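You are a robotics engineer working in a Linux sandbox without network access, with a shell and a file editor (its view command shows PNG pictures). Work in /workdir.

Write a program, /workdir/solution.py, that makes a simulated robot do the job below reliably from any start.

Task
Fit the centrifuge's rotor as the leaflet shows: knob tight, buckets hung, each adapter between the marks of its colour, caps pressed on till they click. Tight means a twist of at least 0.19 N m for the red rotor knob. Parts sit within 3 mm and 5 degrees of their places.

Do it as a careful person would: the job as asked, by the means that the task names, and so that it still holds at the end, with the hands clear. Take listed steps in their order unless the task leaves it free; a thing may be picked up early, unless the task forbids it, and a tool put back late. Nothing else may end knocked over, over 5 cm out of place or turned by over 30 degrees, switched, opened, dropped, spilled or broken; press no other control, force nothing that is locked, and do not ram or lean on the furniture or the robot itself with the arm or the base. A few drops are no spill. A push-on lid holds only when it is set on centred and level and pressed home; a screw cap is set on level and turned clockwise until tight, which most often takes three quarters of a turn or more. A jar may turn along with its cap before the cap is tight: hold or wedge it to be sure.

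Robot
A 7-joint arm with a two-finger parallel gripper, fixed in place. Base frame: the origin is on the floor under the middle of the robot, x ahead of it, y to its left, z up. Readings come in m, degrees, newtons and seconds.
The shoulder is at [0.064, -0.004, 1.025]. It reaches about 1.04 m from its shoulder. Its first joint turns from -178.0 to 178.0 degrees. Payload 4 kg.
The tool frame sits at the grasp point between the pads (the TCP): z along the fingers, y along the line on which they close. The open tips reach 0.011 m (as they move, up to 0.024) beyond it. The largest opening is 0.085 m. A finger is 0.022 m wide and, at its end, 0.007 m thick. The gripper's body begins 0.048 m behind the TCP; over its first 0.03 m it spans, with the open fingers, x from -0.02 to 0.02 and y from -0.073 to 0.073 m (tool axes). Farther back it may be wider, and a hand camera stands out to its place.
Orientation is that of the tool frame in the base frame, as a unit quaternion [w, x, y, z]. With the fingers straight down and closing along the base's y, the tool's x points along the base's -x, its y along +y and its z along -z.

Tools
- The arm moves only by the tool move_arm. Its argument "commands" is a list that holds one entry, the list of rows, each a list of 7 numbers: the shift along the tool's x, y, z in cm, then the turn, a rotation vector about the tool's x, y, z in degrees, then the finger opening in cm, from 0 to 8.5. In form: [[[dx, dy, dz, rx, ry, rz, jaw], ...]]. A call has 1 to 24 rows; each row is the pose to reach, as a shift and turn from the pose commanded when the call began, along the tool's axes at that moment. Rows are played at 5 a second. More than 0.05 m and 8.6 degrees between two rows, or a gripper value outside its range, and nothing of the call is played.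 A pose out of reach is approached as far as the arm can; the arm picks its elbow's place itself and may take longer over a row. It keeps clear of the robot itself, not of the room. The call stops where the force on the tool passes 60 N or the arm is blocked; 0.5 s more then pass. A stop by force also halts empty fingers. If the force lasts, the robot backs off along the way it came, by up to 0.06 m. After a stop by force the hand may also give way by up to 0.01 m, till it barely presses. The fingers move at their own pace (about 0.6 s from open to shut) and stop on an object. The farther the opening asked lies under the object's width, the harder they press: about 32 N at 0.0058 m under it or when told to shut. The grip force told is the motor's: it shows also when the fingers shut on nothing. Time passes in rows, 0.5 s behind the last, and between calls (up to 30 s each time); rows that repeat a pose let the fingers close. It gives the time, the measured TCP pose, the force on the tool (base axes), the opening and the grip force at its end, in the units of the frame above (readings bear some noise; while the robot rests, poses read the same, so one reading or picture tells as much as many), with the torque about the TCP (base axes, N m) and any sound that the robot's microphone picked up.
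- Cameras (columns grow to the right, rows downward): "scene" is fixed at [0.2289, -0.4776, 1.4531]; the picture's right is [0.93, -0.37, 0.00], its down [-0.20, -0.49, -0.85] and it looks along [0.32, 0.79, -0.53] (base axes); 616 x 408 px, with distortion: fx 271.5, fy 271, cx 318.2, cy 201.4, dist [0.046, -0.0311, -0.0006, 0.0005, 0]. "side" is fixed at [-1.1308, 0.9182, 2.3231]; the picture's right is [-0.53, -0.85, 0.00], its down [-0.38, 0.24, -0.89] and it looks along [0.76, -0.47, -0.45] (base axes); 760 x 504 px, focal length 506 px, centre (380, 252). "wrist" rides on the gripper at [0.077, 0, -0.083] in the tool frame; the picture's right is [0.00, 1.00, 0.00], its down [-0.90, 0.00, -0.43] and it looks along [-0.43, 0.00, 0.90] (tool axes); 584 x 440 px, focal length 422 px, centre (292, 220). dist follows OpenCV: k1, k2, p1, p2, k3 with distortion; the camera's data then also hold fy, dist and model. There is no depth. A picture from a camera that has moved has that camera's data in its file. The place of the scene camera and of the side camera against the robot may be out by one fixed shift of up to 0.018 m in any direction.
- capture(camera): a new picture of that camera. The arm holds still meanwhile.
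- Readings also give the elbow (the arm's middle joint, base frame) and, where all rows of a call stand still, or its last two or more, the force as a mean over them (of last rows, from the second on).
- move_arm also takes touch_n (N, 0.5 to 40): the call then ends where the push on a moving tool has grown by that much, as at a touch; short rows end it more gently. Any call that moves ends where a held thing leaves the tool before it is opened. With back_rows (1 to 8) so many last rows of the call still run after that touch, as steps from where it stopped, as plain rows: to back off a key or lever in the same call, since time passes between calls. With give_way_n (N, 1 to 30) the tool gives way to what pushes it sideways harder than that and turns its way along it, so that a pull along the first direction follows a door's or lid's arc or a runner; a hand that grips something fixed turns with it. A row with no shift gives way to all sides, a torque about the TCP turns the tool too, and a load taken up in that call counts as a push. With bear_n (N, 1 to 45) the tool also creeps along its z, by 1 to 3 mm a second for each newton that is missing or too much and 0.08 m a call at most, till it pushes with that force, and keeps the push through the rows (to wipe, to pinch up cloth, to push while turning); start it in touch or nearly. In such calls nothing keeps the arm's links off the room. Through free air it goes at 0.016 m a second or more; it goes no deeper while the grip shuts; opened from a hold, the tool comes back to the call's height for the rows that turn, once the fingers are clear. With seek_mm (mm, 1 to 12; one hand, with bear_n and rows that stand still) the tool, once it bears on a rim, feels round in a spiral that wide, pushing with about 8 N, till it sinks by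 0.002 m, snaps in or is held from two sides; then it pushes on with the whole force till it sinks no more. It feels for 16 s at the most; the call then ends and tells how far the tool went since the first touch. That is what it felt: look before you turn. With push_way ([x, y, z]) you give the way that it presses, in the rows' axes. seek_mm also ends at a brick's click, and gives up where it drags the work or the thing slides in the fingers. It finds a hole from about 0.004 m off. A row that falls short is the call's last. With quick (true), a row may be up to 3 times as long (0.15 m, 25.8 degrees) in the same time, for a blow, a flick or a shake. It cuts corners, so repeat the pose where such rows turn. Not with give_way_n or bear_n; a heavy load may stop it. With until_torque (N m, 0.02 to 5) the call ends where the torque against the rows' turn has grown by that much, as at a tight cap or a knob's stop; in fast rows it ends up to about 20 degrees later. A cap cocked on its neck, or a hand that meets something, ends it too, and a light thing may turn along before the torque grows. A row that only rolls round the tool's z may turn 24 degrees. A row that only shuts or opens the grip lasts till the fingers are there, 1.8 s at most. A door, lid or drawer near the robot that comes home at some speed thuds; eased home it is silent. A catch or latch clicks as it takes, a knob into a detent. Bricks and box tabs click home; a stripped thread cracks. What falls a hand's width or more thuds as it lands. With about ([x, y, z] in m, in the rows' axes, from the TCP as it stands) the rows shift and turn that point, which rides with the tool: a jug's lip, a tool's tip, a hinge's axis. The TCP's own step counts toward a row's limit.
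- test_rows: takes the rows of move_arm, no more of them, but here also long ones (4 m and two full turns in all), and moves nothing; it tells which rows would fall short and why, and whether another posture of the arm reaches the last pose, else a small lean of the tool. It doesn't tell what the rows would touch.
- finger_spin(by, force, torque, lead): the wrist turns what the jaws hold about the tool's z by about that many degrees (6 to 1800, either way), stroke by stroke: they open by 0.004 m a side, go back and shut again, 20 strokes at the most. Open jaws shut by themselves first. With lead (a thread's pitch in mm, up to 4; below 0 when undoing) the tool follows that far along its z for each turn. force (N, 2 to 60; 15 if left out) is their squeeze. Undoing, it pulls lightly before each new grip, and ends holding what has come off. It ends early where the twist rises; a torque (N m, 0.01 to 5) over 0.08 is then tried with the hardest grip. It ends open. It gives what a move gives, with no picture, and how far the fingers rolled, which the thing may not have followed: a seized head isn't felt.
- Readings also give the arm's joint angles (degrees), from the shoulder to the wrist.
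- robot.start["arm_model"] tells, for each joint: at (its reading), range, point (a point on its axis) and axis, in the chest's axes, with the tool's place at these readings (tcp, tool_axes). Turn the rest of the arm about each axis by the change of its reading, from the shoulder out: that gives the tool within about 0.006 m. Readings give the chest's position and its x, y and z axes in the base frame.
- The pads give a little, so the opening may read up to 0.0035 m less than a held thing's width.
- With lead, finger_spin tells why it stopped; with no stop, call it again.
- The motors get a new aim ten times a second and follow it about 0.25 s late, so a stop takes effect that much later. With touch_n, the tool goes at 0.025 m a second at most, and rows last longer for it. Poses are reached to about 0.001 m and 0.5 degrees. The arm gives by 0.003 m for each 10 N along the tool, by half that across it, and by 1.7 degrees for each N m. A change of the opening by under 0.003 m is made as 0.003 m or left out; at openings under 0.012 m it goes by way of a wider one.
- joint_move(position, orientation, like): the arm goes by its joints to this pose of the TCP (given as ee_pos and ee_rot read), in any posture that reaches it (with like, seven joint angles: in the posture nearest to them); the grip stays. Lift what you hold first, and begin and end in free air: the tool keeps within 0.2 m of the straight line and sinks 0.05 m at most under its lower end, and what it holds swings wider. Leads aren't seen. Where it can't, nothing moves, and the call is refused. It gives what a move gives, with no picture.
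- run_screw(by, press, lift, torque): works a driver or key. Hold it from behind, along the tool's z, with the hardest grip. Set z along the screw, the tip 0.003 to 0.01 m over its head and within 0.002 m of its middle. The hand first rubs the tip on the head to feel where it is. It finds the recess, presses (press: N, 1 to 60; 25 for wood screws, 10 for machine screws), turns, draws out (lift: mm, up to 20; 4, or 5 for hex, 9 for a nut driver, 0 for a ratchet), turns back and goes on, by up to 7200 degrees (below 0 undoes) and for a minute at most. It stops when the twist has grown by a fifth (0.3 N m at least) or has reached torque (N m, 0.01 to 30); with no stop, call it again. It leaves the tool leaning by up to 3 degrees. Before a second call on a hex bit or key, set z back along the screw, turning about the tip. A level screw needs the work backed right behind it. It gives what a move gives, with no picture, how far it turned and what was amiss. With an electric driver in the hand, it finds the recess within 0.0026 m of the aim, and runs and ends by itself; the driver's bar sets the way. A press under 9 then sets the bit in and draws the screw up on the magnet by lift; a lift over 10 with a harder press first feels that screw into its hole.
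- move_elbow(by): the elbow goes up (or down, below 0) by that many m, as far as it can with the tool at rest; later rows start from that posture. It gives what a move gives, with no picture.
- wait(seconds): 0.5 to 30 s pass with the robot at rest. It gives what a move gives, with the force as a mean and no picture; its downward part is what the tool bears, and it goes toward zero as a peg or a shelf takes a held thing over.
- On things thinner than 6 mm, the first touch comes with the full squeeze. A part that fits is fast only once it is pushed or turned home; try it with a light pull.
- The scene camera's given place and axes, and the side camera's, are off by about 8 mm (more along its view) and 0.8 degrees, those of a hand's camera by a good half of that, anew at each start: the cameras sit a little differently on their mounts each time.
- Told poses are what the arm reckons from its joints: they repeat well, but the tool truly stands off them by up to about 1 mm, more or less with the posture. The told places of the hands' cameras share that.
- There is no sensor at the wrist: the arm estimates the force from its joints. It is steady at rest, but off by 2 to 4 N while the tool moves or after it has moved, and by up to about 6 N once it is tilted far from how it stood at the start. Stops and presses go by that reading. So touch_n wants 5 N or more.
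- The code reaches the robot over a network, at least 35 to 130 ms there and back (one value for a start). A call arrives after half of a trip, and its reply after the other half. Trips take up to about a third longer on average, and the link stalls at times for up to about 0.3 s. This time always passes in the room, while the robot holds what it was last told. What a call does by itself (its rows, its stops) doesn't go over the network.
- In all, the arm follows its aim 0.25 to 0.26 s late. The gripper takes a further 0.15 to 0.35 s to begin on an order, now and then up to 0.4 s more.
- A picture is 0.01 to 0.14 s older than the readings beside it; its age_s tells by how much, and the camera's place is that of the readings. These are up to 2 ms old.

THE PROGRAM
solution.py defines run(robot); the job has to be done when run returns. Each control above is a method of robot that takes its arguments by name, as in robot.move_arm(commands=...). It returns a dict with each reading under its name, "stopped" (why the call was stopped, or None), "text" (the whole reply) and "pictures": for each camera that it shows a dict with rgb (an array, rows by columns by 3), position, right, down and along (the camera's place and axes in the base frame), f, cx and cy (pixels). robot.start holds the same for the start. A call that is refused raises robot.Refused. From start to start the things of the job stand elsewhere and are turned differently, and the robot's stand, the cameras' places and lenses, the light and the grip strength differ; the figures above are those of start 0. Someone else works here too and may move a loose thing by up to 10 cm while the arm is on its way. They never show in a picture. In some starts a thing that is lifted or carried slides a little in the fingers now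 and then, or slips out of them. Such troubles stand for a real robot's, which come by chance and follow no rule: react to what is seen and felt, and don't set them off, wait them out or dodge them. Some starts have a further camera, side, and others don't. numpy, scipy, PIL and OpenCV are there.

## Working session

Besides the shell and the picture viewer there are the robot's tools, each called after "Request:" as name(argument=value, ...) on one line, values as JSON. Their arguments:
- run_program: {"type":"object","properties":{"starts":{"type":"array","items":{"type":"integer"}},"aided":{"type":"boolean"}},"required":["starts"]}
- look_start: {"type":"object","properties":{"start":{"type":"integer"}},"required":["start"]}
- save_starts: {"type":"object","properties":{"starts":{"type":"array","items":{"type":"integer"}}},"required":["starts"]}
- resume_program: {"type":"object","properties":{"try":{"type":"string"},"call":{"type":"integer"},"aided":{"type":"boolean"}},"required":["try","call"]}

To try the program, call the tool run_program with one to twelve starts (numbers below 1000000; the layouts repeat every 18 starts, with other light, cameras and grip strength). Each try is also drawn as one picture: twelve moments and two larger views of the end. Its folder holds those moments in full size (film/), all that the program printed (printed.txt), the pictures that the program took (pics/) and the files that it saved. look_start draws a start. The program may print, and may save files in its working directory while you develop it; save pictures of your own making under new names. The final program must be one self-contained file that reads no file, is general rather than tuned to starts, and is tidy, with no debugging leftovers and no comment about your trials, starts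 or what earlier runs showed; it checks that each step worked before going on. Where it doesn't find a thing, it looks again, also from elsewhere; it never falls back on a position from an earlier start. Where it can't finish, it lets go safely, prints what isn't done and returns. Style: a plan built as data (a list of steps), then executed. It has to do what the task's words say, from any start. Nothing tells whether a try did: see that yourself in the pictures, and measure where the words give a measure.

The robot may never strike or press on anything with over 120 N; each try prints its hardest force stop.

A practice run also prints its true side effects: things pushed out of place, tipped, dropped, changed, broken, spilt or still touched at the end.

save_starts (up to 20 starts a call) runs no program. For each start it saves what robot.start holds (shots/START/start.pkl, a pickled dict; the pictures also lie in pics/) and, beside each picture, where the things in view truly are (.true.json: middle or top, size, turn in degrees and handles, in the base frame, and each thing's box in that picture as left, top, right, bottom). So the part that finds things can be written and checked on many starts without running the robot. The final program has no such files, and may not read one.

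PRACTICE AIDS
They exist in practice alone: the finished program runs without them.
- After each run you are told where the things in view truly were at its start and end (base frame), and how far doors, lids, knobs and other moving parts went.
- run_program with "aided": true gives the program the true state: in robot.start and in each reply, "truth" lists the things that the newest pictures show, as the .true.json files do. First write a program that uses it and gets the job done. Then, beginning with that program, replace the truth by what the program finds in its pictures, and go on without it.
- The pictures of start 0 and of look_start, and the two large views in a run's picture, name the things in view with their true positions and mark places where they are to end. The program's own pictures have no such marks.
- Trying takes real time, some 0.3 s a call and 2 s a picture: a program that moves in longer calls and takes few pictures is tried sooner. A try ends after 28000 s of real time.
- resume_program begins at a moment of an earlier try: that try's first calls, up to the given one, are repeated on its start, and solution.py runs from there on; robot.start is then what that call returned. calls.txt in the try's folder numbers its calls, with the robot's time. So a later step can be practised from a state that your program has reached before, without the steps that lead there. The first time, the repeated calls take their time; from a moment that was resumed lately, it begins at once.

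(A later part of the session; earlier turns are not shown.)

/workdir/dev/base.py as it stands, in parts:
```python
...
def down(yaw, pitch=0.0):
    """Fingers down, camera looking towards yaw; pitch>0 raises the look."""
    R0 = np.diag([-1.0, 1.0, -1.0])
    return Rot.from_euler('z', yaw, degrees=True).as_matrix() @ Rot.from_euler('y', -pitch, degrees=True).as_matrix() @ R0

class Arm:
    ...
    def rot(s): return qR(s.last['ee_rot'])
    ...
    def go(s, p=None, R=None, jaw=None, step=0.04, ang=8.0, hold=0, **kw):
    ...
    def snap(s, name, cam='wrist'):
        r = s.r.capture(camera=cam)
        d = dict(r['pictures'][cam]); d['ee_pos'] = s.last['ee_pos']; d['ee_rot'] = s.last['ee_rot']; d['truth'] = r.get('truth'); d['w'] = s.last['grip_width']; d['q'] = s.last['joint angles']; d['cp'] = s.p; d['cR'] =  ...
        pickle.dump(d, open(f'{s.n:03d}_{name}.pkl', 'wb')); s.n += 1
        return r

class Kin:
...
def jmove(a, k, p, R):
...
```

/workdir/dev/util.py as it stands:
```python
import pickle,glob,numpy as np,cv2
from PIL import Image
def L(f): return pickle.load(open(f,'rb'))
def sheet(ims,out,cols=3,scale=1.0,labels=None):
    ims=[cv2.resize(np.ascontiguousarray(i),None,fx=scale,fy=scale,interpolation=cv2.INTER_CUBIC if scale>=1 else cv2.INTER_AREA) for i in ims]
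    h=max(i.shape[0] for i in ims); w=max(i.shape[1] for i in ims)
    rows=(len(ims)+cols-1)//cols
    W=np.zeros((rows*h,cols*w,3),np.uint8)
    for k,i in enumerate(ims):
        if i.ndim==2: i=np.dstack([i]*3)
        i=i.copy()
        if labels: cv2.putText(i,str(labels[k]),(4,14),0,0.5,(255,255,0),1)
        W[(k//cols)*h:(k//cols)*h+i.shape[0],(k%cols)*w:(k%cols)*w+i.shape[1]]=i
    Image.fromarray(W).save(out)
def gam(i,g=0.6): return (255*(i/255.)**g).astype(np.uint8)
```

```bash
cd /workdir; ls runs; cat runs/007*/printed.txt | sed -e 's/the force on the tool changed.*//' -e 's/"joints allow[^"]*"//g' -e "s/stop None//" | grep -v '^     \['
```

```text
002_start0
003_start0
004_start0
005_start0
006_start0
007_start0
grip t 249.1 pos [0.5239, 0.1643, 0.8887] err [-0.4  0.6 -0.3] [-0.08  0.08 -0.  ] F [-1.5, -0.8, 3.3] M [0.19, -0.25, 0.03] w 0.0313 32.3  
   TXT ['mean force: [-1.43, -0.78, 3.08]', ] ['mean force', ]
tw t 250.4 pos [0.5239, 0.1643, 0.8887] err [-0.4  0.6 -0.3] [-0.09  0.09  0.51] F [-4.2, -0.3, 3.3] M [0.16, -0.29, 0.31] w 0.0313 32.1  
   TXT ['mean force: [-3.91, -0.46, 3.09]', ] ['mean force', ]
open t 252.2 pos [0.5243, 0.1639, 0.8887] err [ 0.   0.2 -0.3] [-0.09  0.25  0.03] F [-1.7, -0.2, 2.3] M [0.09, -0.27, 0.0] w 0.05 0.2  
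   TRUE red rotor knob [0.524, 0.164, 0.872] -76.0 0 [0.862, 0.882]
J t 257.6 pos [0.5839, -0.119, 1.0001] err [-0.1  0.3  0.1] [-0.12  0.3   0.08] F [-0.1, -0.2, 0.2] M [0.08, 0.03, -0.05] w 0.05 0.1  
 t 258.9 pos [0.5844, -0.1192, 0.87] err [0.4 0.1 0. ] [-0.12  0.3   0.08] F [1.6, -1.2, 1.1] M [0.15, 0.18, -0.07] w 0.0659 0.0  
 t 260.4 pos [0.5842, -0.119, 0.8226] err [0.2 0.3 0.1] [-0.12  0.3   0.08] F [0.5, -1.8, 2.1] M [0.22, 0.02, -0.02] w 0.0659 0.1  
grip t 262.1 pos [0.5841, -0.119, 0.8225] err [0.1 0.3 0. ] [-0.01  0.26  0.08] F [0.3, -1.8, 2.0] M [0.23, -0.01, -0.02] w 0.05 32.4  
   TXT ['mean force: [0.44, -1.72, 2.23]', ] ['mean force', ]
   TRUE rotor bucket [0.584, -0.119, 0.778] -47.0 0 [0.74, 0.816]
 t 264.0 pos [0.5839, -0.1185, 1.0004] err [-0.1  0.8  0.4] [-0.01  0.26  0.08] F [-1.7, -2.1, -1.1] M [0.37, -0.35, 0.04] w 0.05 31.8  
   TRUE rotor bucket [0.584, -0.119, 0.956] -47.0 0 [0.918, 0.994]
J t 266.4 pos [0.5624, 0.1151, 1.0] err [-0.1  0.3  0. ] [ 0.15  0.31 -0.1 ] F [-0.3, -1.9, -0.3] M [0.39, -0.08, -0.05] w 0.05 31.9  
   TRUE rotor bucket [0.563, 0.115, 0.956] -52.0 0 [0.917, 0.994]
 t 268.3 pos [0.5617, 0.1155, 0.9398] err [-0.8  0.7 -0.2] [-0.05 -0.1  -0.1 ] F [-1.7, -0.2, 0.3] M [0.08, -0.26, 0.03] w 0.05 31.2  
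   TRUE rotor bucket [0.562, 0.115, 0.896] -52.0 0 [0.858, 0.934]
STOP t 273.0 pos [0.5628, 0.1151, 0.8721] err [0.3 0.3 6.1] [-0.05 -0.1  -0.1 ] F [-1.2, -0.9, 0.9] M [0.22, -0.12, 0.03] w 0.05 31.6 stop stopped in row 19: 
ins t 273.0 pos [0.5628, 0.1151, 0.8721] err [0. 0. 0.] [0. 0. 0.] F [-1.2, -0.9, 0.9] M [0.22, -0.12, 0.03] w 0.05 31.6 stop stopped in row 19: 
   TRUE rotor bucket [0.563, 0.115, 0.828] -52.0 0 [0.789, 0.866]
 t 274.3 pos [0.5628, 0.1151, 0.872] err [ 0.   0.  -0.1] [0. 0. 0.] F [-1.2, -0.8, 0.1] M [0.23, -0.15, 0.03] w 0.0619 0.0  
   TXT ['mean force: [-1.1, -0.62, 0.17]', ] ['mean force', ]
   TRUE rotor bucket [0.563, 0.115, 0.828] -52.0 0 [0.79, 0.866]
J t 284.1 pos [0.6716, -0.065, 0.9989] err [-0.4  0.  -1.1] [-0.1  -0.05 -0.1 ] F [-2.0, 0.4, 0.8] M [0.01, -0.32, -0.06] w 0.0619 0.1  
 t 286.2 pos [0.6719, -0.065, 0.8701] err [-0.1  0.   0.1] [-0.1  -0.05 -0.1 ] F [-2.1, -1.9, -0.4] M [0.31, -0.33, -0.01] w 0.0659 0.1  
 t 287.7 pos [0.6722, -0.0652, 0.8227] err [ 0.2 -0.2  0.2] [-0.05  0.1  -0.1 ] F [-2.7, -0.6, -0.5] M [0.12, -0.42, 0.11] w 0.0659 0.0  
grip t 289.6 pos [0.6721, -0.0652, 0.823] err [ 0.1 -0.2  0.5] [-0.05  0.1  -0.1 ] F [-2.6, -0.7, -0.4] M [0.14, -0.39, 0.1] w 0.05 31.2  
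   TXT ['mean force: [-2.65, -0.64, -0.48]', ] ['mean force', ]
   TRUE rotor bucket [0.672, -0.065, 0.778] -42.0 0 [0.74, 0.816]
 t 291.4 pos [0.6713, -0.0652, 1.0006] err [-0.7 -0.2  0.6] [-0.09  0.21 -0.1 ] F [-1.9, -1.2, 0.4] M [0.19, -0.25, 0.04] w 0.05 31.4  
   TRUE rotor bucket [0.672, -0.065, 0.956] -42.0 0 [0.917, 0.994]
J t 295.2 pos [0.4752, 0.1258, 1.0008] err [-0.2  0.3  0.8] [ 0.   -0.26  0.05] F [-1.1, 0.5, 0.8] M [-0.05, -0.16, -0.04] w 0.05 31.6  
   TRUE rotor bucket [0.475, 0.126, 0.956] 39.0 0 [0.918, 0.994]
 t 297.1 pos [0.4758, 0.1256, 0.9402] err [0.4 0.1 0.2] [ 0.1  -0.05  0.05] F [1.2, -0.9, 0.5] M [0.16, 0.19, -0.02] w 0.05 32.2  
   TRUE rotor bucket [0.476, 0.126, 0.895] 38.0 0 [0.857, 0.933]
STOP t 301.7 pos [0.475, 0.1251, 0.8722] err [-0.4 -0.4  6.2] [ 0.1  -0.05  0.05] F [-0.4, -1.3, 2.3] M [0.21, -0.13, 0.03] w 0.05 31.5 stop stopped in row 19: 
ins t 301.7 pos [0.475, 0.1251, 0.8722] err [0. 0. 0.] [0. 0. 0.] F [-0.4, -1.3, 2.3] M [0.21, -0.13, 0.03] w 0.05 31.5 stop stopped in row 19: 
   TRUE rotor bucket [0.475, 0.125, 0.828] 38.0 0 [0.789, 0.866]
 t 303.3 pos [0.475, 0.1251, 0.8722] err [0. 0. 0.] [0. 0. 0.] F [-0.3, -1.3, 1.5] M [0.2, -0.15, 0.02] w 0.0619 0.0  
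   TXT ['mean force: [-0.3, -1.45, 1.8]', ] ['mean force', ]
   TRUE rotor bucket [0.475, 0.125, 0.828] 38.0 0 [0.79, 0.866]
J t 312.3 pos [0.3969, 0.5091, 0.9995] err [ 0.1  0.2 -0.5] [-0.11  0.2   0.16] F [-1.8, -1.1, 0.9] M [0.23, -0.27, -0.06] w 0.0619 0.0  
 t 313.5 pos [0.3976, 0.5093, 0.88] err [0.8 0.4 0. ] [-0.11  0.2   0.16] F [-0.7, -1.7, 1.6] M [0.28, -0.17, -0.06] w 0.0551 0.0  
 t 314.7 pos [0.3965, 0.5091, 0.837] err [-0.3  0.2 -0.5] [-0.27  0.24  0.16] F [-1.2, -1.3, 0.5] M [0.22, -0.18, -0.03] w 0.0551 0.1  
grip t 315.9 pos [0.3969, 0.5086, 0.8369] err [ 0.1 -0.3 -0.6] [-0.21  0.14  0.1 ] F [-1.0, -1.5, 0.6] M [0.22, -0.18, -0.03] w 0.0367 31.8  
   TXT ['mean force: [-1.06, -1.47, 0.52]', ] ['mean force', ]
   TRUE yellow tube adapter [0.397, 0.509, 0.783] -61.0 0 [0.74, 0.826]
 t 318.0 pos [0.3967, 0.5088, 1.0095] err [-0.1 -0.1 -0.5] [0.04 0.16 0.1 ] F [-1.1, -1.3, -0.7] M [0.36, -0.17, 0.01] w 0.0367 31.8  
   TRUE yellow tube adapter [0.397, 0.509, 0.956] -61.0 1 [0.913, 0.999]
J t 324.4 pos [0.5621, 0.1149, 1.0092] err [-0.4  0.1 -0.8] [0.  0.  0.2] F [-1.1, -2.4, 0.6] M [0.35, -0.14, -0.03] w 0.0367 32.3  
   TRUE yellow tube adapter [0.562, 0.115, 0.956] 7.0 1 [0.912, 0.999]
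 t 325.9 pos [0.5622, 0.1151, 0.9717] err [-0.3  0.3 -0.3] [0.  0.  0.2] F [-1.4, -0.5, 0.5] M [0.12, -0.24, 0.0] w 0.0367 31.8  
   TRUE yellow tube adapter [0.562, 0.115, 0.918] 7.0 1 [0.875, 0.961]
STOP t 331.2 pos [0.5624, 0.1152, 0.8903] err [-0.1  0.4  5.3] [0.  0.  0.2] F [1.1, -0.9, 1.2] M [0.18, 0.19, -0.03] w 0.0367 31.8 stop stopped in row 22: 
ins t 331.2 pos [0.5624, 0.1152, 0.8903] err [0. 0. 0.] [0. 0. 0.] F [1.1, -0.9, 1.2] M [0.18, 0.19, -0.03] w 0.0367 31.8 stop stopped in row 22: 
   TRUE yellow tube adapter [0.562, 0.115, 0.837] 7.0 1 [0.794, 0.88]
 t 332.4 pos [0.5624, 0.1152, 0.8903] err [0. 0. 0.] [0. 0. 0.] F [1.2, -0.8, 0.6] M [0.17, 0.18, -0.04] w 0.05 0.0  
   TXT ['mean force: [1.14, -0.79, 0.76]', ] ['mean force', ]
   TRUE yellow tube adapter [0.562, 0.115, 0.837] 7.0 0 [0.793, 0.88]
J t 341.2 pos [0.3304, 0.5412, 0.9996] err [-0.2  0.2 -0.4] [-0.26 -0.02  0.26] F [-0.9, -0.6, 0.7] M [0.16, -0.18, -0.08] w 0.05 0.1  
 t 342.4 pos [0.3307, 0.5417, 0.8797] err [ 0.1  0.7 -0.3] [-0.26 -0.02  0.26] F [-2.2, -1.2, 0.1] M [0.27, -0.32, 0.02] w 0.0547 0.0  
 t 343.8 pos [0.3303, 0.5413, 0.8373] err [-0.3  0.3 -0.2] [-0.2  -0.11  0.26] F [-1.3, -0.7, 0.3] M [0.16, -0.3, 0.05] w 0.0547 0.1  
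grip t 345.5 pos [0.3302, 0.5413, 0.8373] err [-0.4  0.3 -0.2] [-0.2  -0.11  0.26] F [-1.4, -0.8, 0.2] M [0.17, -0.28, 0.05] w 0.0364 32.3  
   TXT ['mean force: [-1.33, -0.82, 0.17]', ] ['mean force', ]
   TRUE blue tube adapter [0.331, 0.541, 0.783] -64.0 0 [0.74, 0.826]
 t 347.4 pos [0.3303, 0.5405, 1.0095] err [-0.3 -0.5 -0.5] [-0.26 -0.02  0.26] F [-1.2, 0.6, -0.8] M [-0.13, -0.12, 0.05] w 0.0364 31.6  
   TRUE blue tube adapter [0.33, 0.54, 0.955] -64.0 0 [0.912, 0.998]
J t 354.0 pos [0.4754, 0.1251, 1.0093] err [-0.  -0.4 -0.7] [ 0.21 -0.1   0.05] F [-1.3, 0.8, -0.1] M [-0.04, -0.2, 0.1] w 0.0364 31.8  
   TRUE blue tube adapter [0.476, 0.125, 0.955] 3.0 0 [0.912, 0.999]
 t 355.4 pos [0.4756, 0.1256, 0.9717] err [ 0.2  0.1 -0.3] [ 0.1  -0.05  0.05] F [0.3, -1.3, -0.3] M [0.19, -0.02, -0.01] w 0.0364 31.7  
   TRUE blue tube adapter [0.476, 0.125, 0.918] 3.0 0 [0.874, 0.961]
STOP t 360.6 pos [0.4755, 0.126, 0.8904] err [0.1 0.5 5.4] [0.26 0.   0.05] F [0.1, -0.6, 1.5] M [0.11, -0.01, 0.07] w 0.0364 32.0 stop stopped in row 22: 
ins t 360.6 pos [0.4755, 0.126, 0.8904] err [0. 0. 0.] [0. 0. 0.] F [0.1, -0.6, 1.5] M [0.11, -0.01, 0.07] w 0.0364 32.0 stop stopped in row 22: 
   TRUE blue tube adapter [0.476, 0.126, 0.837] 3.0 0 [0.793, 0.88]
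 t 361.9 pos [0.4754, 0.126, 0.8903] err [-0.1  0.  -0.1] [-0.15 -0.05 -0.  ] F [-0.1, -0.6, 0.6] M [0.11, -0.04, 0.07] w 0.0504 0.0  
   TXT ['mean force: [0.03, -0.64, 0.85]', ] ['mean force', ]
   TRUE blue tube adapter [0.476, 0.126, 0.837] 3.0 1 [0.794, 0.88]
J t 369.9 pos [0.6841, -0.2299, 0.9492] err [ 0.   0.  -0.8] [0.01 0.11 0.02] F [-1.8, -0.5, 1.8] M [0.16, -0.14, -0.05] w 0.0504 0.0  
 t 371.3 pos [0.6843, -0.2306, 0.8197] err [ 0.2 -0.7 -0.3] [0.01 0.11 0.02] F [-0.1, 0.4, 0.2] M [0.05, -0.15, 0.04] w 0.0684 0.1  
 t 372.8 pos [0.684, -0.2303, 0.7656] err [-0.1 -0.4 -0.4] [0.01 0.11 0.02] F [0.9, -0.7, 0.9] M [0.1, 0.18, -0.05] w 0.0684 0.0  
grip t 374.6 pos [0.6837, -0.2303, 0.7656] err [-0.4 -0.4 -0.4] [0.02 0.23 0.02] F [0.8, -0.8, 0.3] M [0.15, 0.15, -0.05] w 0.0508 31.6  
   TXT ['mean force: [0.8, -0.83, 0.4]', ] ['mean force', ]
   TRUE green bucket cap [0.684, -0.23, 0.753] 175.0 0 [0.74, 0.766]
 t 376.6 pos [0.6842, -0.23, 0.95] err [ 0.1 -0.1  0. ] [0.02 0.23 0.02] F [-0.7, -0.2, -0.3] M [0.1, -0.19, 0.04] w 0.0508 32.4  
   TRUE green bucket cap [0.684, -0.23, 0.937] 175.0 0 [0.924, 0.95]
J t 381.3 pos [0.5625, 0.1151, 0.9702] err [0.  0.3 0.2] [-0.05 -0.1   0.3 ] F [-0.8, -1.8, 0.3] M [0.41, -0.26, -0.15] w 0.0508 32.0  
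   TRUE green bucket cap [0.563, 0.115, 0.957] 133.0 0 [0.944, 0.97]
 t 383.1 pos [0.5621, 0.115, 0.9141] err [-0.4  0.2 -0.9] [0.  0.  0.3] F [0.0, -1.0, 0.7] M [0.2, -0.1, 0.14] w 0.0508 31.6  
   TRUE green bucket cap [0.562, 0.115, 0.901] 133.0 0 [0.888, 0.914]
STOP t 386.3 pos [0.5626, 0.1152, 0.8861] err [0.1 0.4 6.1] [0.  0.  0.3] F [-1.6, -0.4, 1.9] M [0.15, -0.25, -0.04] w 0.0508 31.4 stop stopped in row 12: 
ins t 386.3 pos [0.5626, 0.1152, 0.8861] err [0. 0. 0.] [0. 0. 0.] F [-1.6, -0.4, 1.9] M [0.15, -0.25, -0.04] w 0.0508 31.4 stop stopped in row 12: 
   TXT [, "stopped in row 12: 
   TRUE green bucket cap [0.563, 0.115, 0.873] 133.0 0 [0.86, 0.886]
press t 387.6 pos [0.5628, 0.1152, 0.886] err [0.2 0.  1.9] [ 0.05 -0.15  0.  ] F [-2.0, -0.4, 4.4] M [0.14, -0.22, -0.04] w 0.0508 31.1  
   TXT ['mean force: [-2.03, -0.48, 4.39]', ] ['mean force', ]
press t 388.8 pos [0.5629, 0.115, 0.8859] err [ 0.3 -0.2  3.8] [ 0.16 -0.2  -0.  ] F [-2.5, 0.2, 7.6] M [0.15, -0.18, -0.03] w 0.0508 31.7  
   TXT ['mean force: [-2.44, 0.17, 7.54]', ] ['mean force', ]
press t 390.0 pos [0.5634, 0.1154, 0.8859] err [0.8 0.2 5.8] [-0.05 -0.1  -0.  ] F [-3.7, -0.7, 11.0] M [0.14, -0.13, -0.03] w 0.0508 32.0  
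   TXT ['mean force: [-3.79, -0.76, 10.96]', ] ['mean force', ]
press t 391.1 pos [0.5634, 0.1155, 0.8858] err [0.8 0.3 7.7] [ 0.11 -0.31 -0.  ] F [-3.1, -0.3, 13.8] M [0.1, -0.11, -0.03] w 0.0508 31.5  
   TXT ['mean force: [-3.18, -0.41, 13.87]', ] ['mean force', ]
press t 392.3 pos [0.5637, 0.1156, 0.8856] err [1.1 0.4 9.5] [ 0.06 -0.41 -0.  ] F [-3.8, -0.6, 17.0] M [0.13, -0.08, -0.03] w 0.0508 31.6  
   TXT ['mean force: [-3.85, -0.58, 16.92]', ] ['mean force', ]
press t 393.5 pos [0.564, 0.1158, 0.8853] err [ 1.4  0.6 11.2] [ 0.11 -0.56 -0.  ] F [-4.7, -0.9, 20.1] M [0.13, -0.09, -0.03] w 0.0508 31.4  
   TXT ['mean force: [-4.79, -1.0, 20.09]', ] ['mean force', ]
press t 394.7 pos [0.5645, 0.1156, 0.8848] err [ 1.9  0.4 12.7] [ 0.11 -0.56 -0.  ] F [-4.0, -1.5, 21.3] M [0.15, -0.11, -0.04] w 0.0508 31.8  
   TXT ['mean force: [-4.43, -1.7, 21.43]', ] ['mean force', ]
press t 395.9 pos [0.5653, 0.115, 0.8839] err [ 2.7 -0.2 13.8] [ 0.01 -0.77 -0.1 ] F [-3.7, -1.7, 22.5] M [0.05, -0.12, -0.02] w 0.0508 31.5  
   TXT ['mean force: [-3.89, -1.83, 22.59]', ] ['mean force', ]
press t 397.0 pos [0.5653, 0.115, 0.882] err [ 2.7 -0.2 13.9] [-0.2  -0.67 -0.1 ] F [-2.6, -2.0, 22.6] M [0.03, 0.08, -0.05] w 0.0508 31.9  
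   TXT ['mean force: [-2.89, -1.89, 22.52]', , 'heard: snap'] ['mean force', , 'heard']
press t 398.2 pos [0.5655, 0.115, 0.88] err [ 2.9 -0.2 13.9] [-0.09 -0.72 -0.1 ] F [-2.2, -1.4, 22.7] M [-0.03, 0.01, -0.01] w 0.0504 31.9  
   TXT ['mean force: [-2.32, -1.39, 22.76]', ] ['mean force', ]
   TRUE green bucket cap [0.566, 0.115, 0.872] 135.0 3 [0.857, 0.886]
 t 400.3 pos [0.5659, 0.1148, 0.8797] err [ 0.4 -0.2 -0.3] [ 0.16 -0.2  -0.51] F [-0.6, -0.1, 0.5] M [0.17, -0.09, -0.01] w 0.0637 0.0  
   TXT ['mean force: [-0.86, -0.17, 1.56]', ] ['mean force', ]
   TRUE green bucket cap [0.565, 0.116, 0.872] 135.0 0 [0.859, 0.886]
J t 406.4 pos [0.7196, -0.1309, 0.9491] err [-0.4  0.1 -0.9] [ 0.02  0.23 -0.33] F [-1.5, -0.6, 1.0] M [0.14, -0.16, -0.05] w 0.0637 0.0  
 t 407.7 pos [0.7207, -0.1311, 0.8194] err [ 0.7 -0.1 -0.6] [-0.1   0.12  0.13] F [-1.3, -1.5, 1.5] M [0.22, -0.21, -0.06] w 0.0688 0.0  
 t 409.2 pos [0.72, -0.1314, 0.7657] err [ 0.  -0.4 -0.3] [-0.1   0.12  0.13] F [-2.0, -1.5, 1.1] M [0.27, -0.4, -0.08] w 0.0688 0.0  
grip t 410.9 pos [0.7199, -0.1315, 0.7655] err [-0.1 -0.5 -0.5] [-0.1   0.12  0.13] F [-2.1, -1.3, 0.4] M [0.26, -0.4, -0.03] w 0.05 31.8  
   TXT ['mean force: [-2.07, -1.29, 0.33]', ] ['mean force', ]
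   TRUE green bucket cap [0.72, -0.132, 0.753] -110.0 0 [0.74, 0.766]
 t 413.1 pos [0.7203, -0.1306, 0.9492] err [ 0.3  0.4 -0.8] [-0.1   0.12  0.13] F [-0.7, 0.1, 0.2] M [0.08, -0.12, 0.03] w 0.05 32.0  
   TRUE green bucket cap [0.72, -0.131, 0.937] -110.0 0 [0.924, 0.95]
J t 417.5 pos [0.4757, 0.1256, 0.9699] err [ 0.3  0.1 -0.1] [ 0.1  -0.05  0.05] F [1.1, -0.5, 1.0] M [0.19, 0.04, -0.06] w 0.05 31.7  
   TRUE green bucket cap [0.476, 0.126, 0.957] -152.0 0 [0.944, 0.97]
 t 419.2 pos [0.4752, 0.1254, 0.9143] err [-0.2 -0.1 -0.7] [ 0.1  -0.05  0.05] F [-1.4, -1.9, 0.9] M [0.36, -0.21, -0.09] w 0.05 31.1  
   TRUE green bucket cap [0.475, 0.126, 0.902] -152.0 0 [0.889, 0.915]
STOP t 421.9 pos [0.4755, 0.1257, 0.8912] err [ 0.1  0.2 11.2] [ 0.1  -0.05  0.05] F [-2.2, -1.2, 2.2] M [0.17, -0.34, -0.02] w 0.05 31.7 stop stopped in row 10: 
ins t 421.9 pos [0.4755, 0.1257, 0.8912] err [0. 0. 0.] [0. 0. 0.] F [-2.2, -1.2, 2.2] M [0.17, -0.34, -0.02] w 0.05 31.7 stop stopped in row 10: 
   TXT [, "stopped in row 10: 
   TRUE green bucket cap [0.475, 0.126, 0.879] -152.0 0 [0.865, 0.892]
press t 423.2 pos [0.4756, 0.1258, 0.8911] err [0.1 0.1 1.9] [-0.15 -0.05 -0.  ] F [-2.8, -1.4, 5.3] M [0.11, -0.33, -0.03] w 0.05 31.1  
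   TXT ['mean force: [-2.95, -1.43, 5.4]', ] ['mean force', ]
press t 424.4 pos [0.4757, 0.1258, 0.8909] err [0.2 0.1 3.7] [-0.25 -0.26 -0.  ] F [-4.1, -1.9, 9.0] M [0.03, -0.36, -0.04] w 0.05 32.0  
   TXT ['mean force: [-4.04, -1.8, 9.2]', ] ['mean force', ]
press t 425.5 pos [0.476, 0.1258, 0.8907] err [0.5 0.1 5.5] [-0.36 -0.21 -0.  ] F [-5.1, -2.2, 13.0] M [-0.06, -0.37, -0.05] w 0.05 31.9  
   TXT ['mean force: [-5.16, -2.15, 13.07]', ] ['mean force', ]
press t 426.7 pos [0.4761, 0.1259, 0.889] err [0.6 0.2 5.8] [-0.41 -0.31 -0.15] F [-5.6, -2.0, 12.3] M [0.0, -0.57, -0.1] w 0.05 31.9  
   TXT ['mean force: [-5.19, -2.09, 13.57]', ] ['mean force', ]
press t 427.9 pos [0.4762, 0.1259, 0.8884] err [0.7 0.2 7.2] [-0.15 -0.57 -0.  ] F [-4.0, -1.4, 16.4] M [-0.02, -0.33, -0.06] w 0.05 32.0  
   TXT ['mean force: [-4.16, -1.39, 16.33]', ] ['mean force', ]
press t 429.1 pos [0.4762, 0.1258, 0.8884] err [0.7 0.1 9.2] [-0.15 -0.57 -0.  ] F [-4.6, -1.4, 18.4] M [-0.06, -0.34, -0.04] w 0.05 31.8  
   TXT ['mean force: [-4.61, -1.55, 18.48]', ] ['mean force', ]
press t 430.3 pos [0.4765, 0.1259, 0.8876] err [ 1.   0.2 10.4] [-0.3  -0.62 -0.  ] F [-5.6, -1.9, 21.8] M [-0.06, -0.3, 0.02] w 0.05 31.7  
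   TXT ['mean force: [-5.98, -2.35, 21.91]', ] ['mean force', ]
press t 431.4 pos [0.4765, 0.1259, 0.8873] err [ 1.   0.2 12.1] [-0.15 -0.57 -0.  ] F [-6.3, -2.1, 25.7] M [-0.07, -0.26, 0.0] w 0.05 32.6  
   TXT ['mean force: [-6.4, -2.09, 25.46]', ] ['mean force', ]
press t 432.6 pos [0.4763, 0.1257, 0.8868] err [ 0.8  0.  13.6] [-0.15 -0.57 -0.  ] F [-6.7, -2.3, 27.4] M [-0.07, -0.24, 0.0] w 0.05 31.6  
   TXT ['mean force: [-6.9, -2.28, 27.63]', ] ['mean force', ]
press t 433.8 pos [0.4763, 0.1257, 0.8865] err [ 0.8  0.  15.3] [-0.1  -0.46 -0.  ] F [-8.0, -2.7, 31.9] M [-0.02, -0.17, 0.02] w 0.05 31.9  
   TXT ['mean force: [-7.91, -2.76, 31.76]', ] ['mean force', ]
   TRUE green bucket cap [0.476, 0.126, 0.875] -152.0 10 [0.857, 0.893]
 t 435.9 pos [0.4766, 0.125, 0.8862] err [ 0.3 -0.7 -0.3] [ 0.1  -0.05  0.  ] F [-1.2, -0.7, 0.7] M [0.15, -0.24, -0.07] w 0.0634 0.0  
   TXT ['mean force: [-1.64, -0.69, 1.94]', ] ['mean force', ]
   TRUE green bucket cap [0.479, 0.123, 0.874] -153.0 1 [0.86, 0.887]
```

```bash
cd /workdir/dev && python3 -c "
from util import *
f6=sorted(glob.glob('../runs/006_start0/*.pkl'));f7=sorted(glob.glob('../runs/007_start0/*.pkl'))
print([f.split('/')[-1] for f in f6+f7])
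fs=[f6[i] for i in (1,3,9)]+[f7[i] for i in (2,5,11,14,17,23,26,29,32)]
sheet([L(f)['rgb'] for f in fs],'../v/b.png',3,1.0,[f[-14:] for f in fs])
"
```

```text
['000_pre.pkl', '001_grip.pkl', '002_lift.pkl', '003_over.pkl', '004_over.pkl', '005_in.pkl', '006_done.pkl', '007_pre.pkl', '008_grip.pkl', '009_over.pkl', '010_over.pkl', '011_in.pkl', '012_spin.pkl', '013_spin.pkl', '014_spin.pkl', '015_spin.pkl', '016_spin.pkl', '017_spin.pkl', '000_k.pkl', '001_pre.pkl', '002_grip.pkl', '003_lift.pkl', '004_over.pkl', '005_over.pkl', '006_in.pkl', '007_done.pkl', '008_pre.pkl', '009_grip.pkl', '010_lift.pkl', '011_over.pkl', '012_over.pkl', '013_in.pkl', '014_done.pkl', '015_pre.pkl', '016_grip.pkl', '017_lift.pkl', '018_over.pkl', '019_over.pkl', '020_in.pkl', '021_done.pkl', '022_pre.pkl', '023_grip.pkl', '024_lift.pkl', '025_over.pkl', '026_over.pkl', '027_in.pkl', '028_done.pkl', '029_pre.pkl', '030_grip.pkl', '031_lift.pkl', '032_over.pkl', '033_over.pkl', '034_in.pkl', '035_in.pkl', '036_done.pkl', '037_pre.pkl', '038_grip.pkl', '039_lift.pkl', '040_over.pkl', '041_over.pkl', '042_in.pkl', '043_in.pkl', '044_done.pkl']
```

View /workdir/v/b.png

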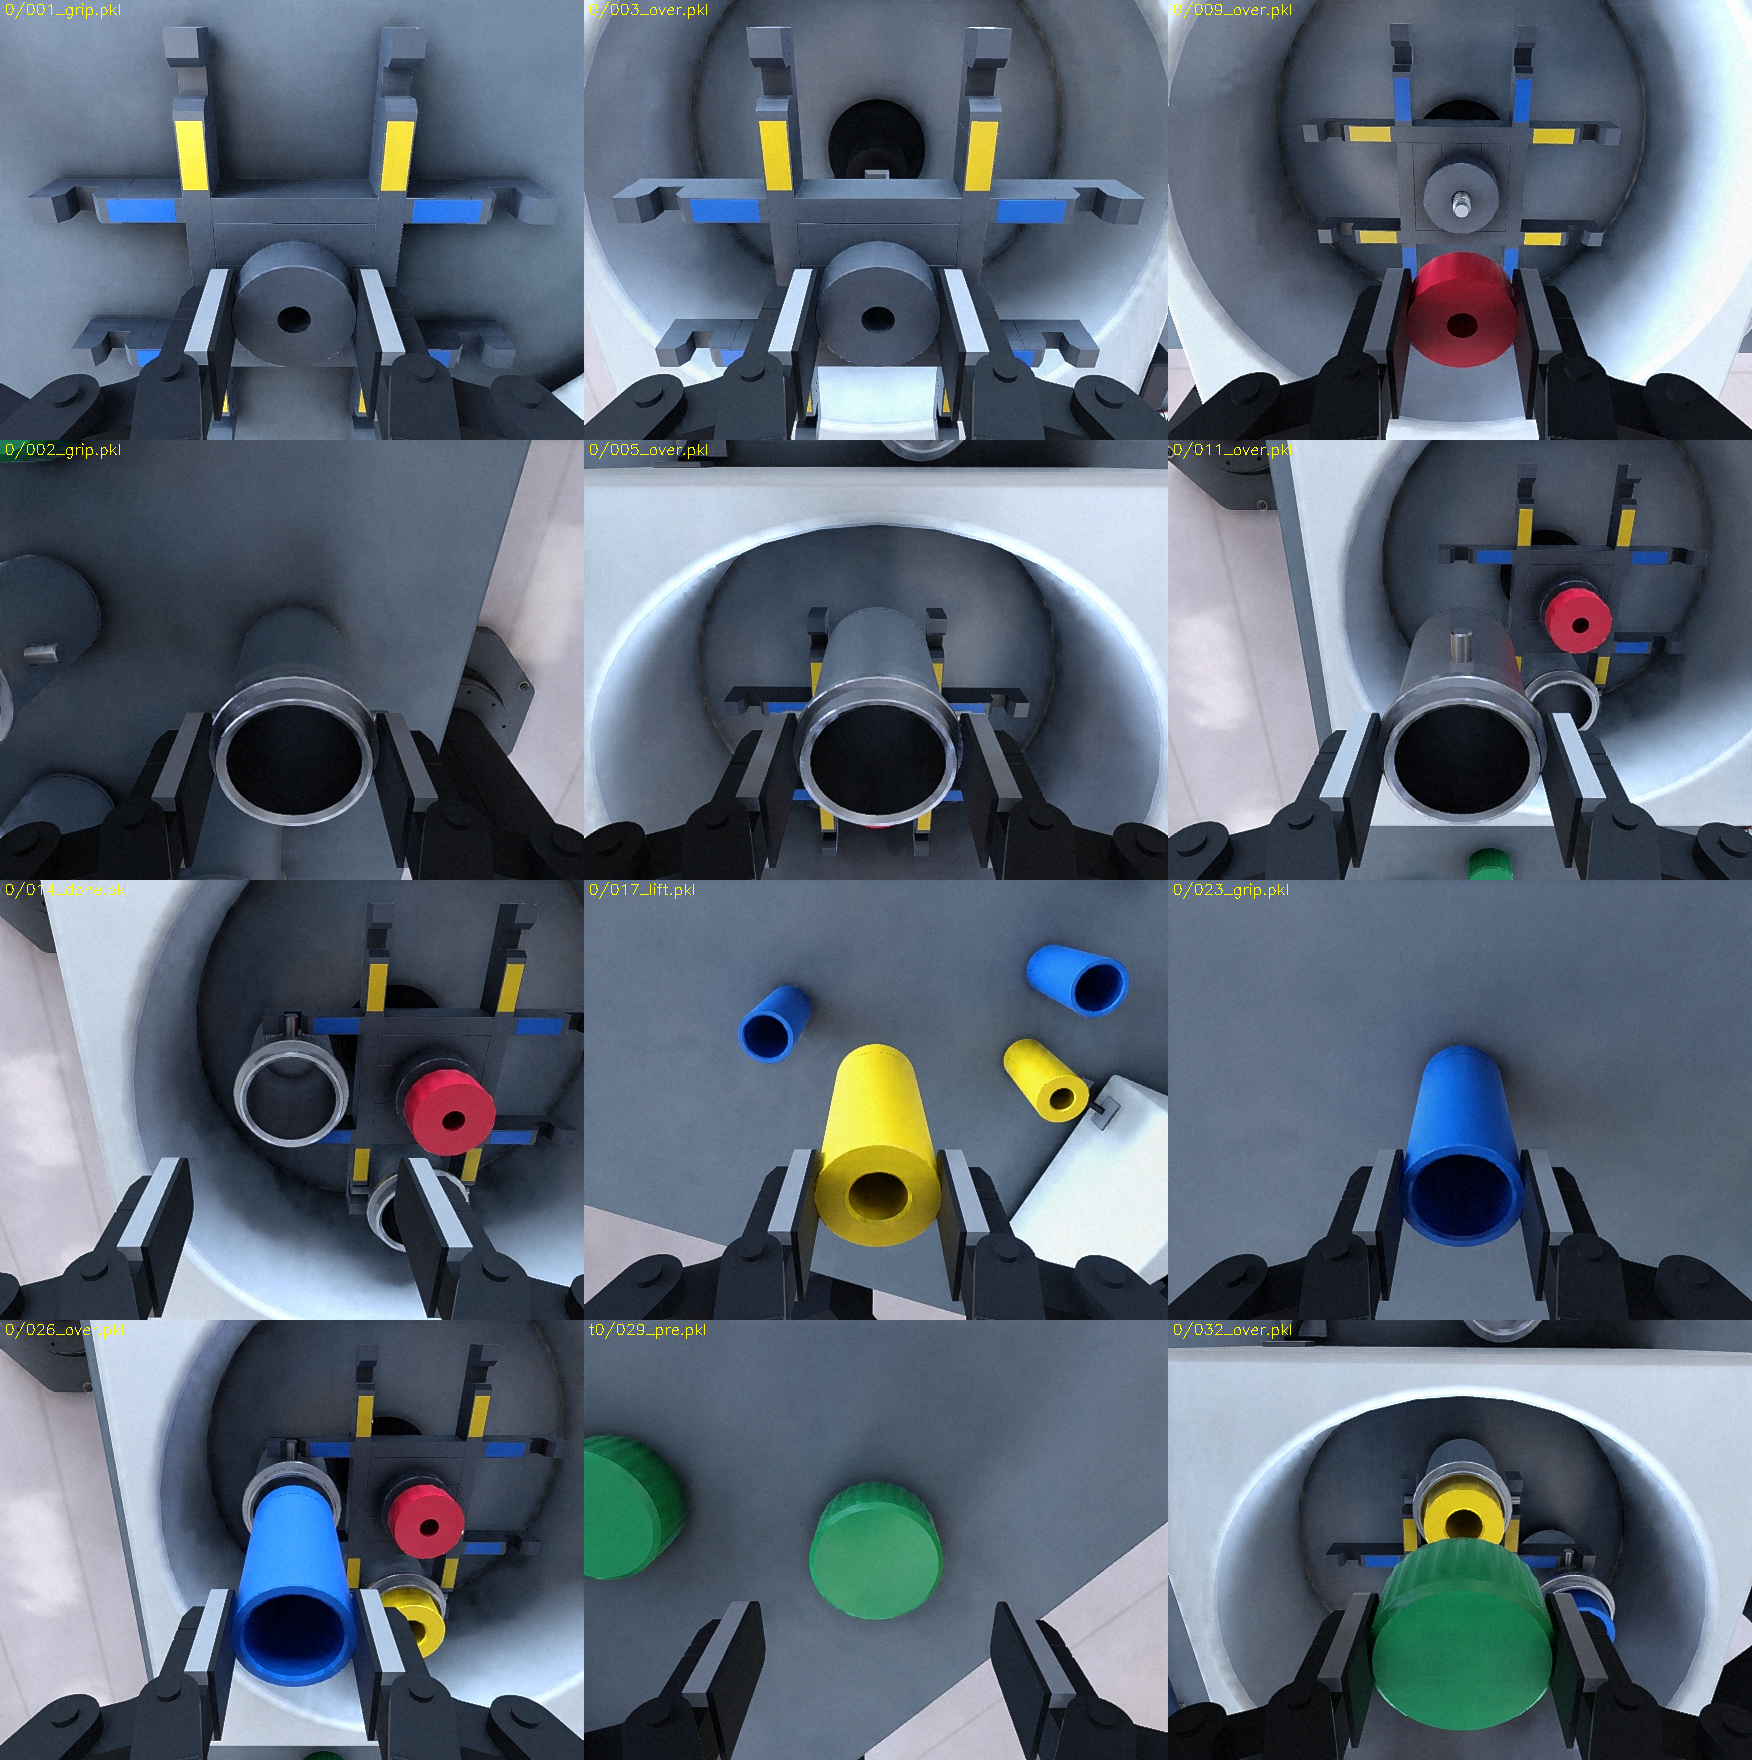

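```bash
cd /workdir && python3 -c "
import json,pickle,numpy as np,glob
np.set_printoptions(suppress=True,precision=3,linewidth=200)
R={}
for i in range(18):
    T={}
    for f in glob.glob(f'shots/{i}/pics/*.true.json'):
        for t in json.load(open(f))['things']: T[(t['name'],tuple(t['centre']))]=t
    lid=[t for t in T.values() if 'lid' in t['name']]
    if not lid: continue
    f=np.array(lid[0]['handles'][0][:2])-lid[0]['pivot'][:2]; f/=np.linalg.norm(f); c=np.array(lid[0]['pivot'][:2])-.137*f; l=np.array([-f[1],f[0]])
    print(i,c,np.degrees(np.arctan2(f[1],f[0])).round(),np.degrees(np.arctan2(c[1],c[0]-.06)).round(),np.hypot(c[1],c[0]-.06).round(3))
    for t in T.values():
        p=np.array(t['centre'][:2]); R.setdefault(t['name'],[]).append([(p-c)@f,(p-c)@l,np.hypot(p[0]-.06,p[1])])
for k,v in R.items(): print(k,np.min(v,0),np.max(v,0))
"
cat > dev/e6.py <<'EOF'
def U(a): return np.array([np.cos(np.radians(a)), np.sin(np.radians(a)), 0])
def run(robot):
    a = Arm(robot); k = Kin(robot.start)
    sh = np.array([0.06, 0, 0])
    T = {}
    def upd(r):
        for t in r['truth']:
            if 'lid' in t['name']: T['lid'] = t
    upd(robot.start)
    for i, az in enumerate((65, 35, 5)):
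        jmove(a, k, sh+U(az)*0.45+[0, 0, 1.22], down(az+180, -32)); upd(a.snap('survey'))
    if 'lid' not in T:
        jmove(a, k, sh+U(35)*0.45+[0, 0, 1.22], down(215, -60)); upd(a.snap('lid'))
    lid = T['lid']
    f = np.array(lid['handles'][0])-lid['pivot']; f[2] = 0; f /= np.linalg.norm(f)
    c = np.array(lid['pivot'])-0.137*f; fy = np.degrees(np.arctan2(f[1], f[0])); l = np.array([-f[1], f[0], 0]); c[2] = 0
    for y, z, pt in [(180, 1.05, -25), (270, 0.95, 0), (90, 0.95, 0)]:
        jmove(a, k, c+[0, 0, z], down(fy+y, pt)); r = a.snap('spin')
    a.go(a.p+Z*0.1)
    def near(r, name, p):
        L = [t for t in r['truth'] if t['name'].endswith(name)]
        return min(L, key=lambda t: np.linalg.norm(np.array(t['centre'])-p)) if L else None
    for s, names in ((0.3, ('rotor', 'knob', 'adapter')), (-0.27, ('bucket', 'cap'))):
        if s > 0: jmove(a, k, c+l*s+[0, 0, 1.15], down(fy+180, -50)); r = a.snap('leaf')
        jmove(a, k, c+l*s+[0, 0, 1.1], down(fy+180, -28)); r0 = a.snap('side')
        for nm in names:
            L = [t for t in r0['truth'] if t['name'].endswith(nm) and np.hypot(t['centre'][0]-0.06, t['centre'][1]) < 0.66 and abs((t['centre']-c)@l) > 0.21]
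            if not L: continue
            t = min(L, key=lambda t: (t['centre']-c)@f)
            p = np.array(t['centre'])*[1, 1, 0]
            oth = np.array([o['centre'] for o in r0['truth'] if o is not t])*[1, 1, 0]
            ys = [y for y in range(130, 231, 10) if (y-180)*s >= 0]
            y = fy+max(ys, key=lambda y: min(np.linalg.norm(oth-(p+g*0.04*U(fy+y+90)), axis=1).min() for g in (1, -1)))
            zg, jw = {'rotor': (0.780, 5.5), 'knob': (0.768, 5), 'adapter': (0.8375, 5.3), 'bucket': (0.8225, 6.4), 'cap': (0.766, 6.5)}[nm]
            jmove(a, k, p+Z*0.95, down(y)); t2 = near(a.snap('pre'+nm), nm, p+Z*0.76)
            if t2 is None or np.linalg.norm(np.array(t2['centre'])-t['centre']) > 0.002: print('MOVED early', t, t2); continue
            a.go(p+Z*(zg+0.05), jaw=jw); t2 = near(a.last, nm, p+Z*0.76)
            if t2 is None or np.linalg.norm(np.array(t2['centre'])-t['centre']) > 0.002: print('MOVED late', t, t2); a.go(p+Z*0.97); continue
            a.go(p+Z*zg, step=0.015); a.go(jaw=0)
            def rel(tag, r):
                t2 = near(r, nm, a.pos)
                if t2: print('REL', nm, tag, np.round(a.rot.T@(t2['centre']-a.pos)*1000), round((t2['yaw']-np.degrees(np.arctan2(a.rot[1, 0], a.rot[0, 0]))) % 360), t2['tilt'], a.last['grip_width'], a.last['stopped'], a.last.get('heard'))
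            rel('grip', a.last)
            a.go(p+Z*1.0, step=0.03); rel('lift', a.last)
            jmove(a, k, c+Z*1.0, down(fy+180)); rel('carry', a.snap('held'+nm))
            jmove(a, k, p+Z*1.0, down(y)); rel('back', a.last)
            a.go(p+Z*(zg+0.02)); rel('down', a.last); a.go(p+Z*(zg-0.003), step=0.004, touch_n=7); a.go(jaw=jw); a.go(p+Z*1.0)
EOF
cat dev/base.py dev/e6.py > solution.py
```

```text
0 [0.524 0.164] 38.0 19.0 0.492
1 [0.444 0.343] 43.0 42.0 0.514
4 [0.392 0.342] 50.0 46.0 0.477
5 [0.444 0.309] 40.0 39.0 0.493
7 [0.439 0.271] 40.0 36.0 0.466
8 [0.43  0.357] 45.0 44.0 0.514
9 [0.452 0.276] 39.0 35.0 0.479
10 [0.496 0.241] 42.0 29.0 0.498
14 [0.505 0.217] 44.0 26.0 0.495
15 [0.426 0.343] 47.0 43.0 0.502
16 [0.554 0.238] 41.0 26.0 0.548
17 [0.517 0.208] 47.0 24.0 0.502
rotor [-0.096  0.211  0.383] [-0.053  0.263  0.524]
rotor bucket [-0.153 -0.315  0.404] [-0.    -0.164  0.694]
yellow tube adapter [0.045 0.186 0.564] [0.174 0.415 0.752]
blue tube adapter [-0.058  0.21   0.515] [0.199 0.434 0.74 ]
red rotor knob [-0.161  0.379  0.4  ] [-0.014  0.434  0.575]
green bucket cap [-0.151 -0.427  0.529] [ 0.214 -0.133  0.837]
swing-out centrifuge lid [ 0.187 -0.     0.654] [0.188 0.    0.731]
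```

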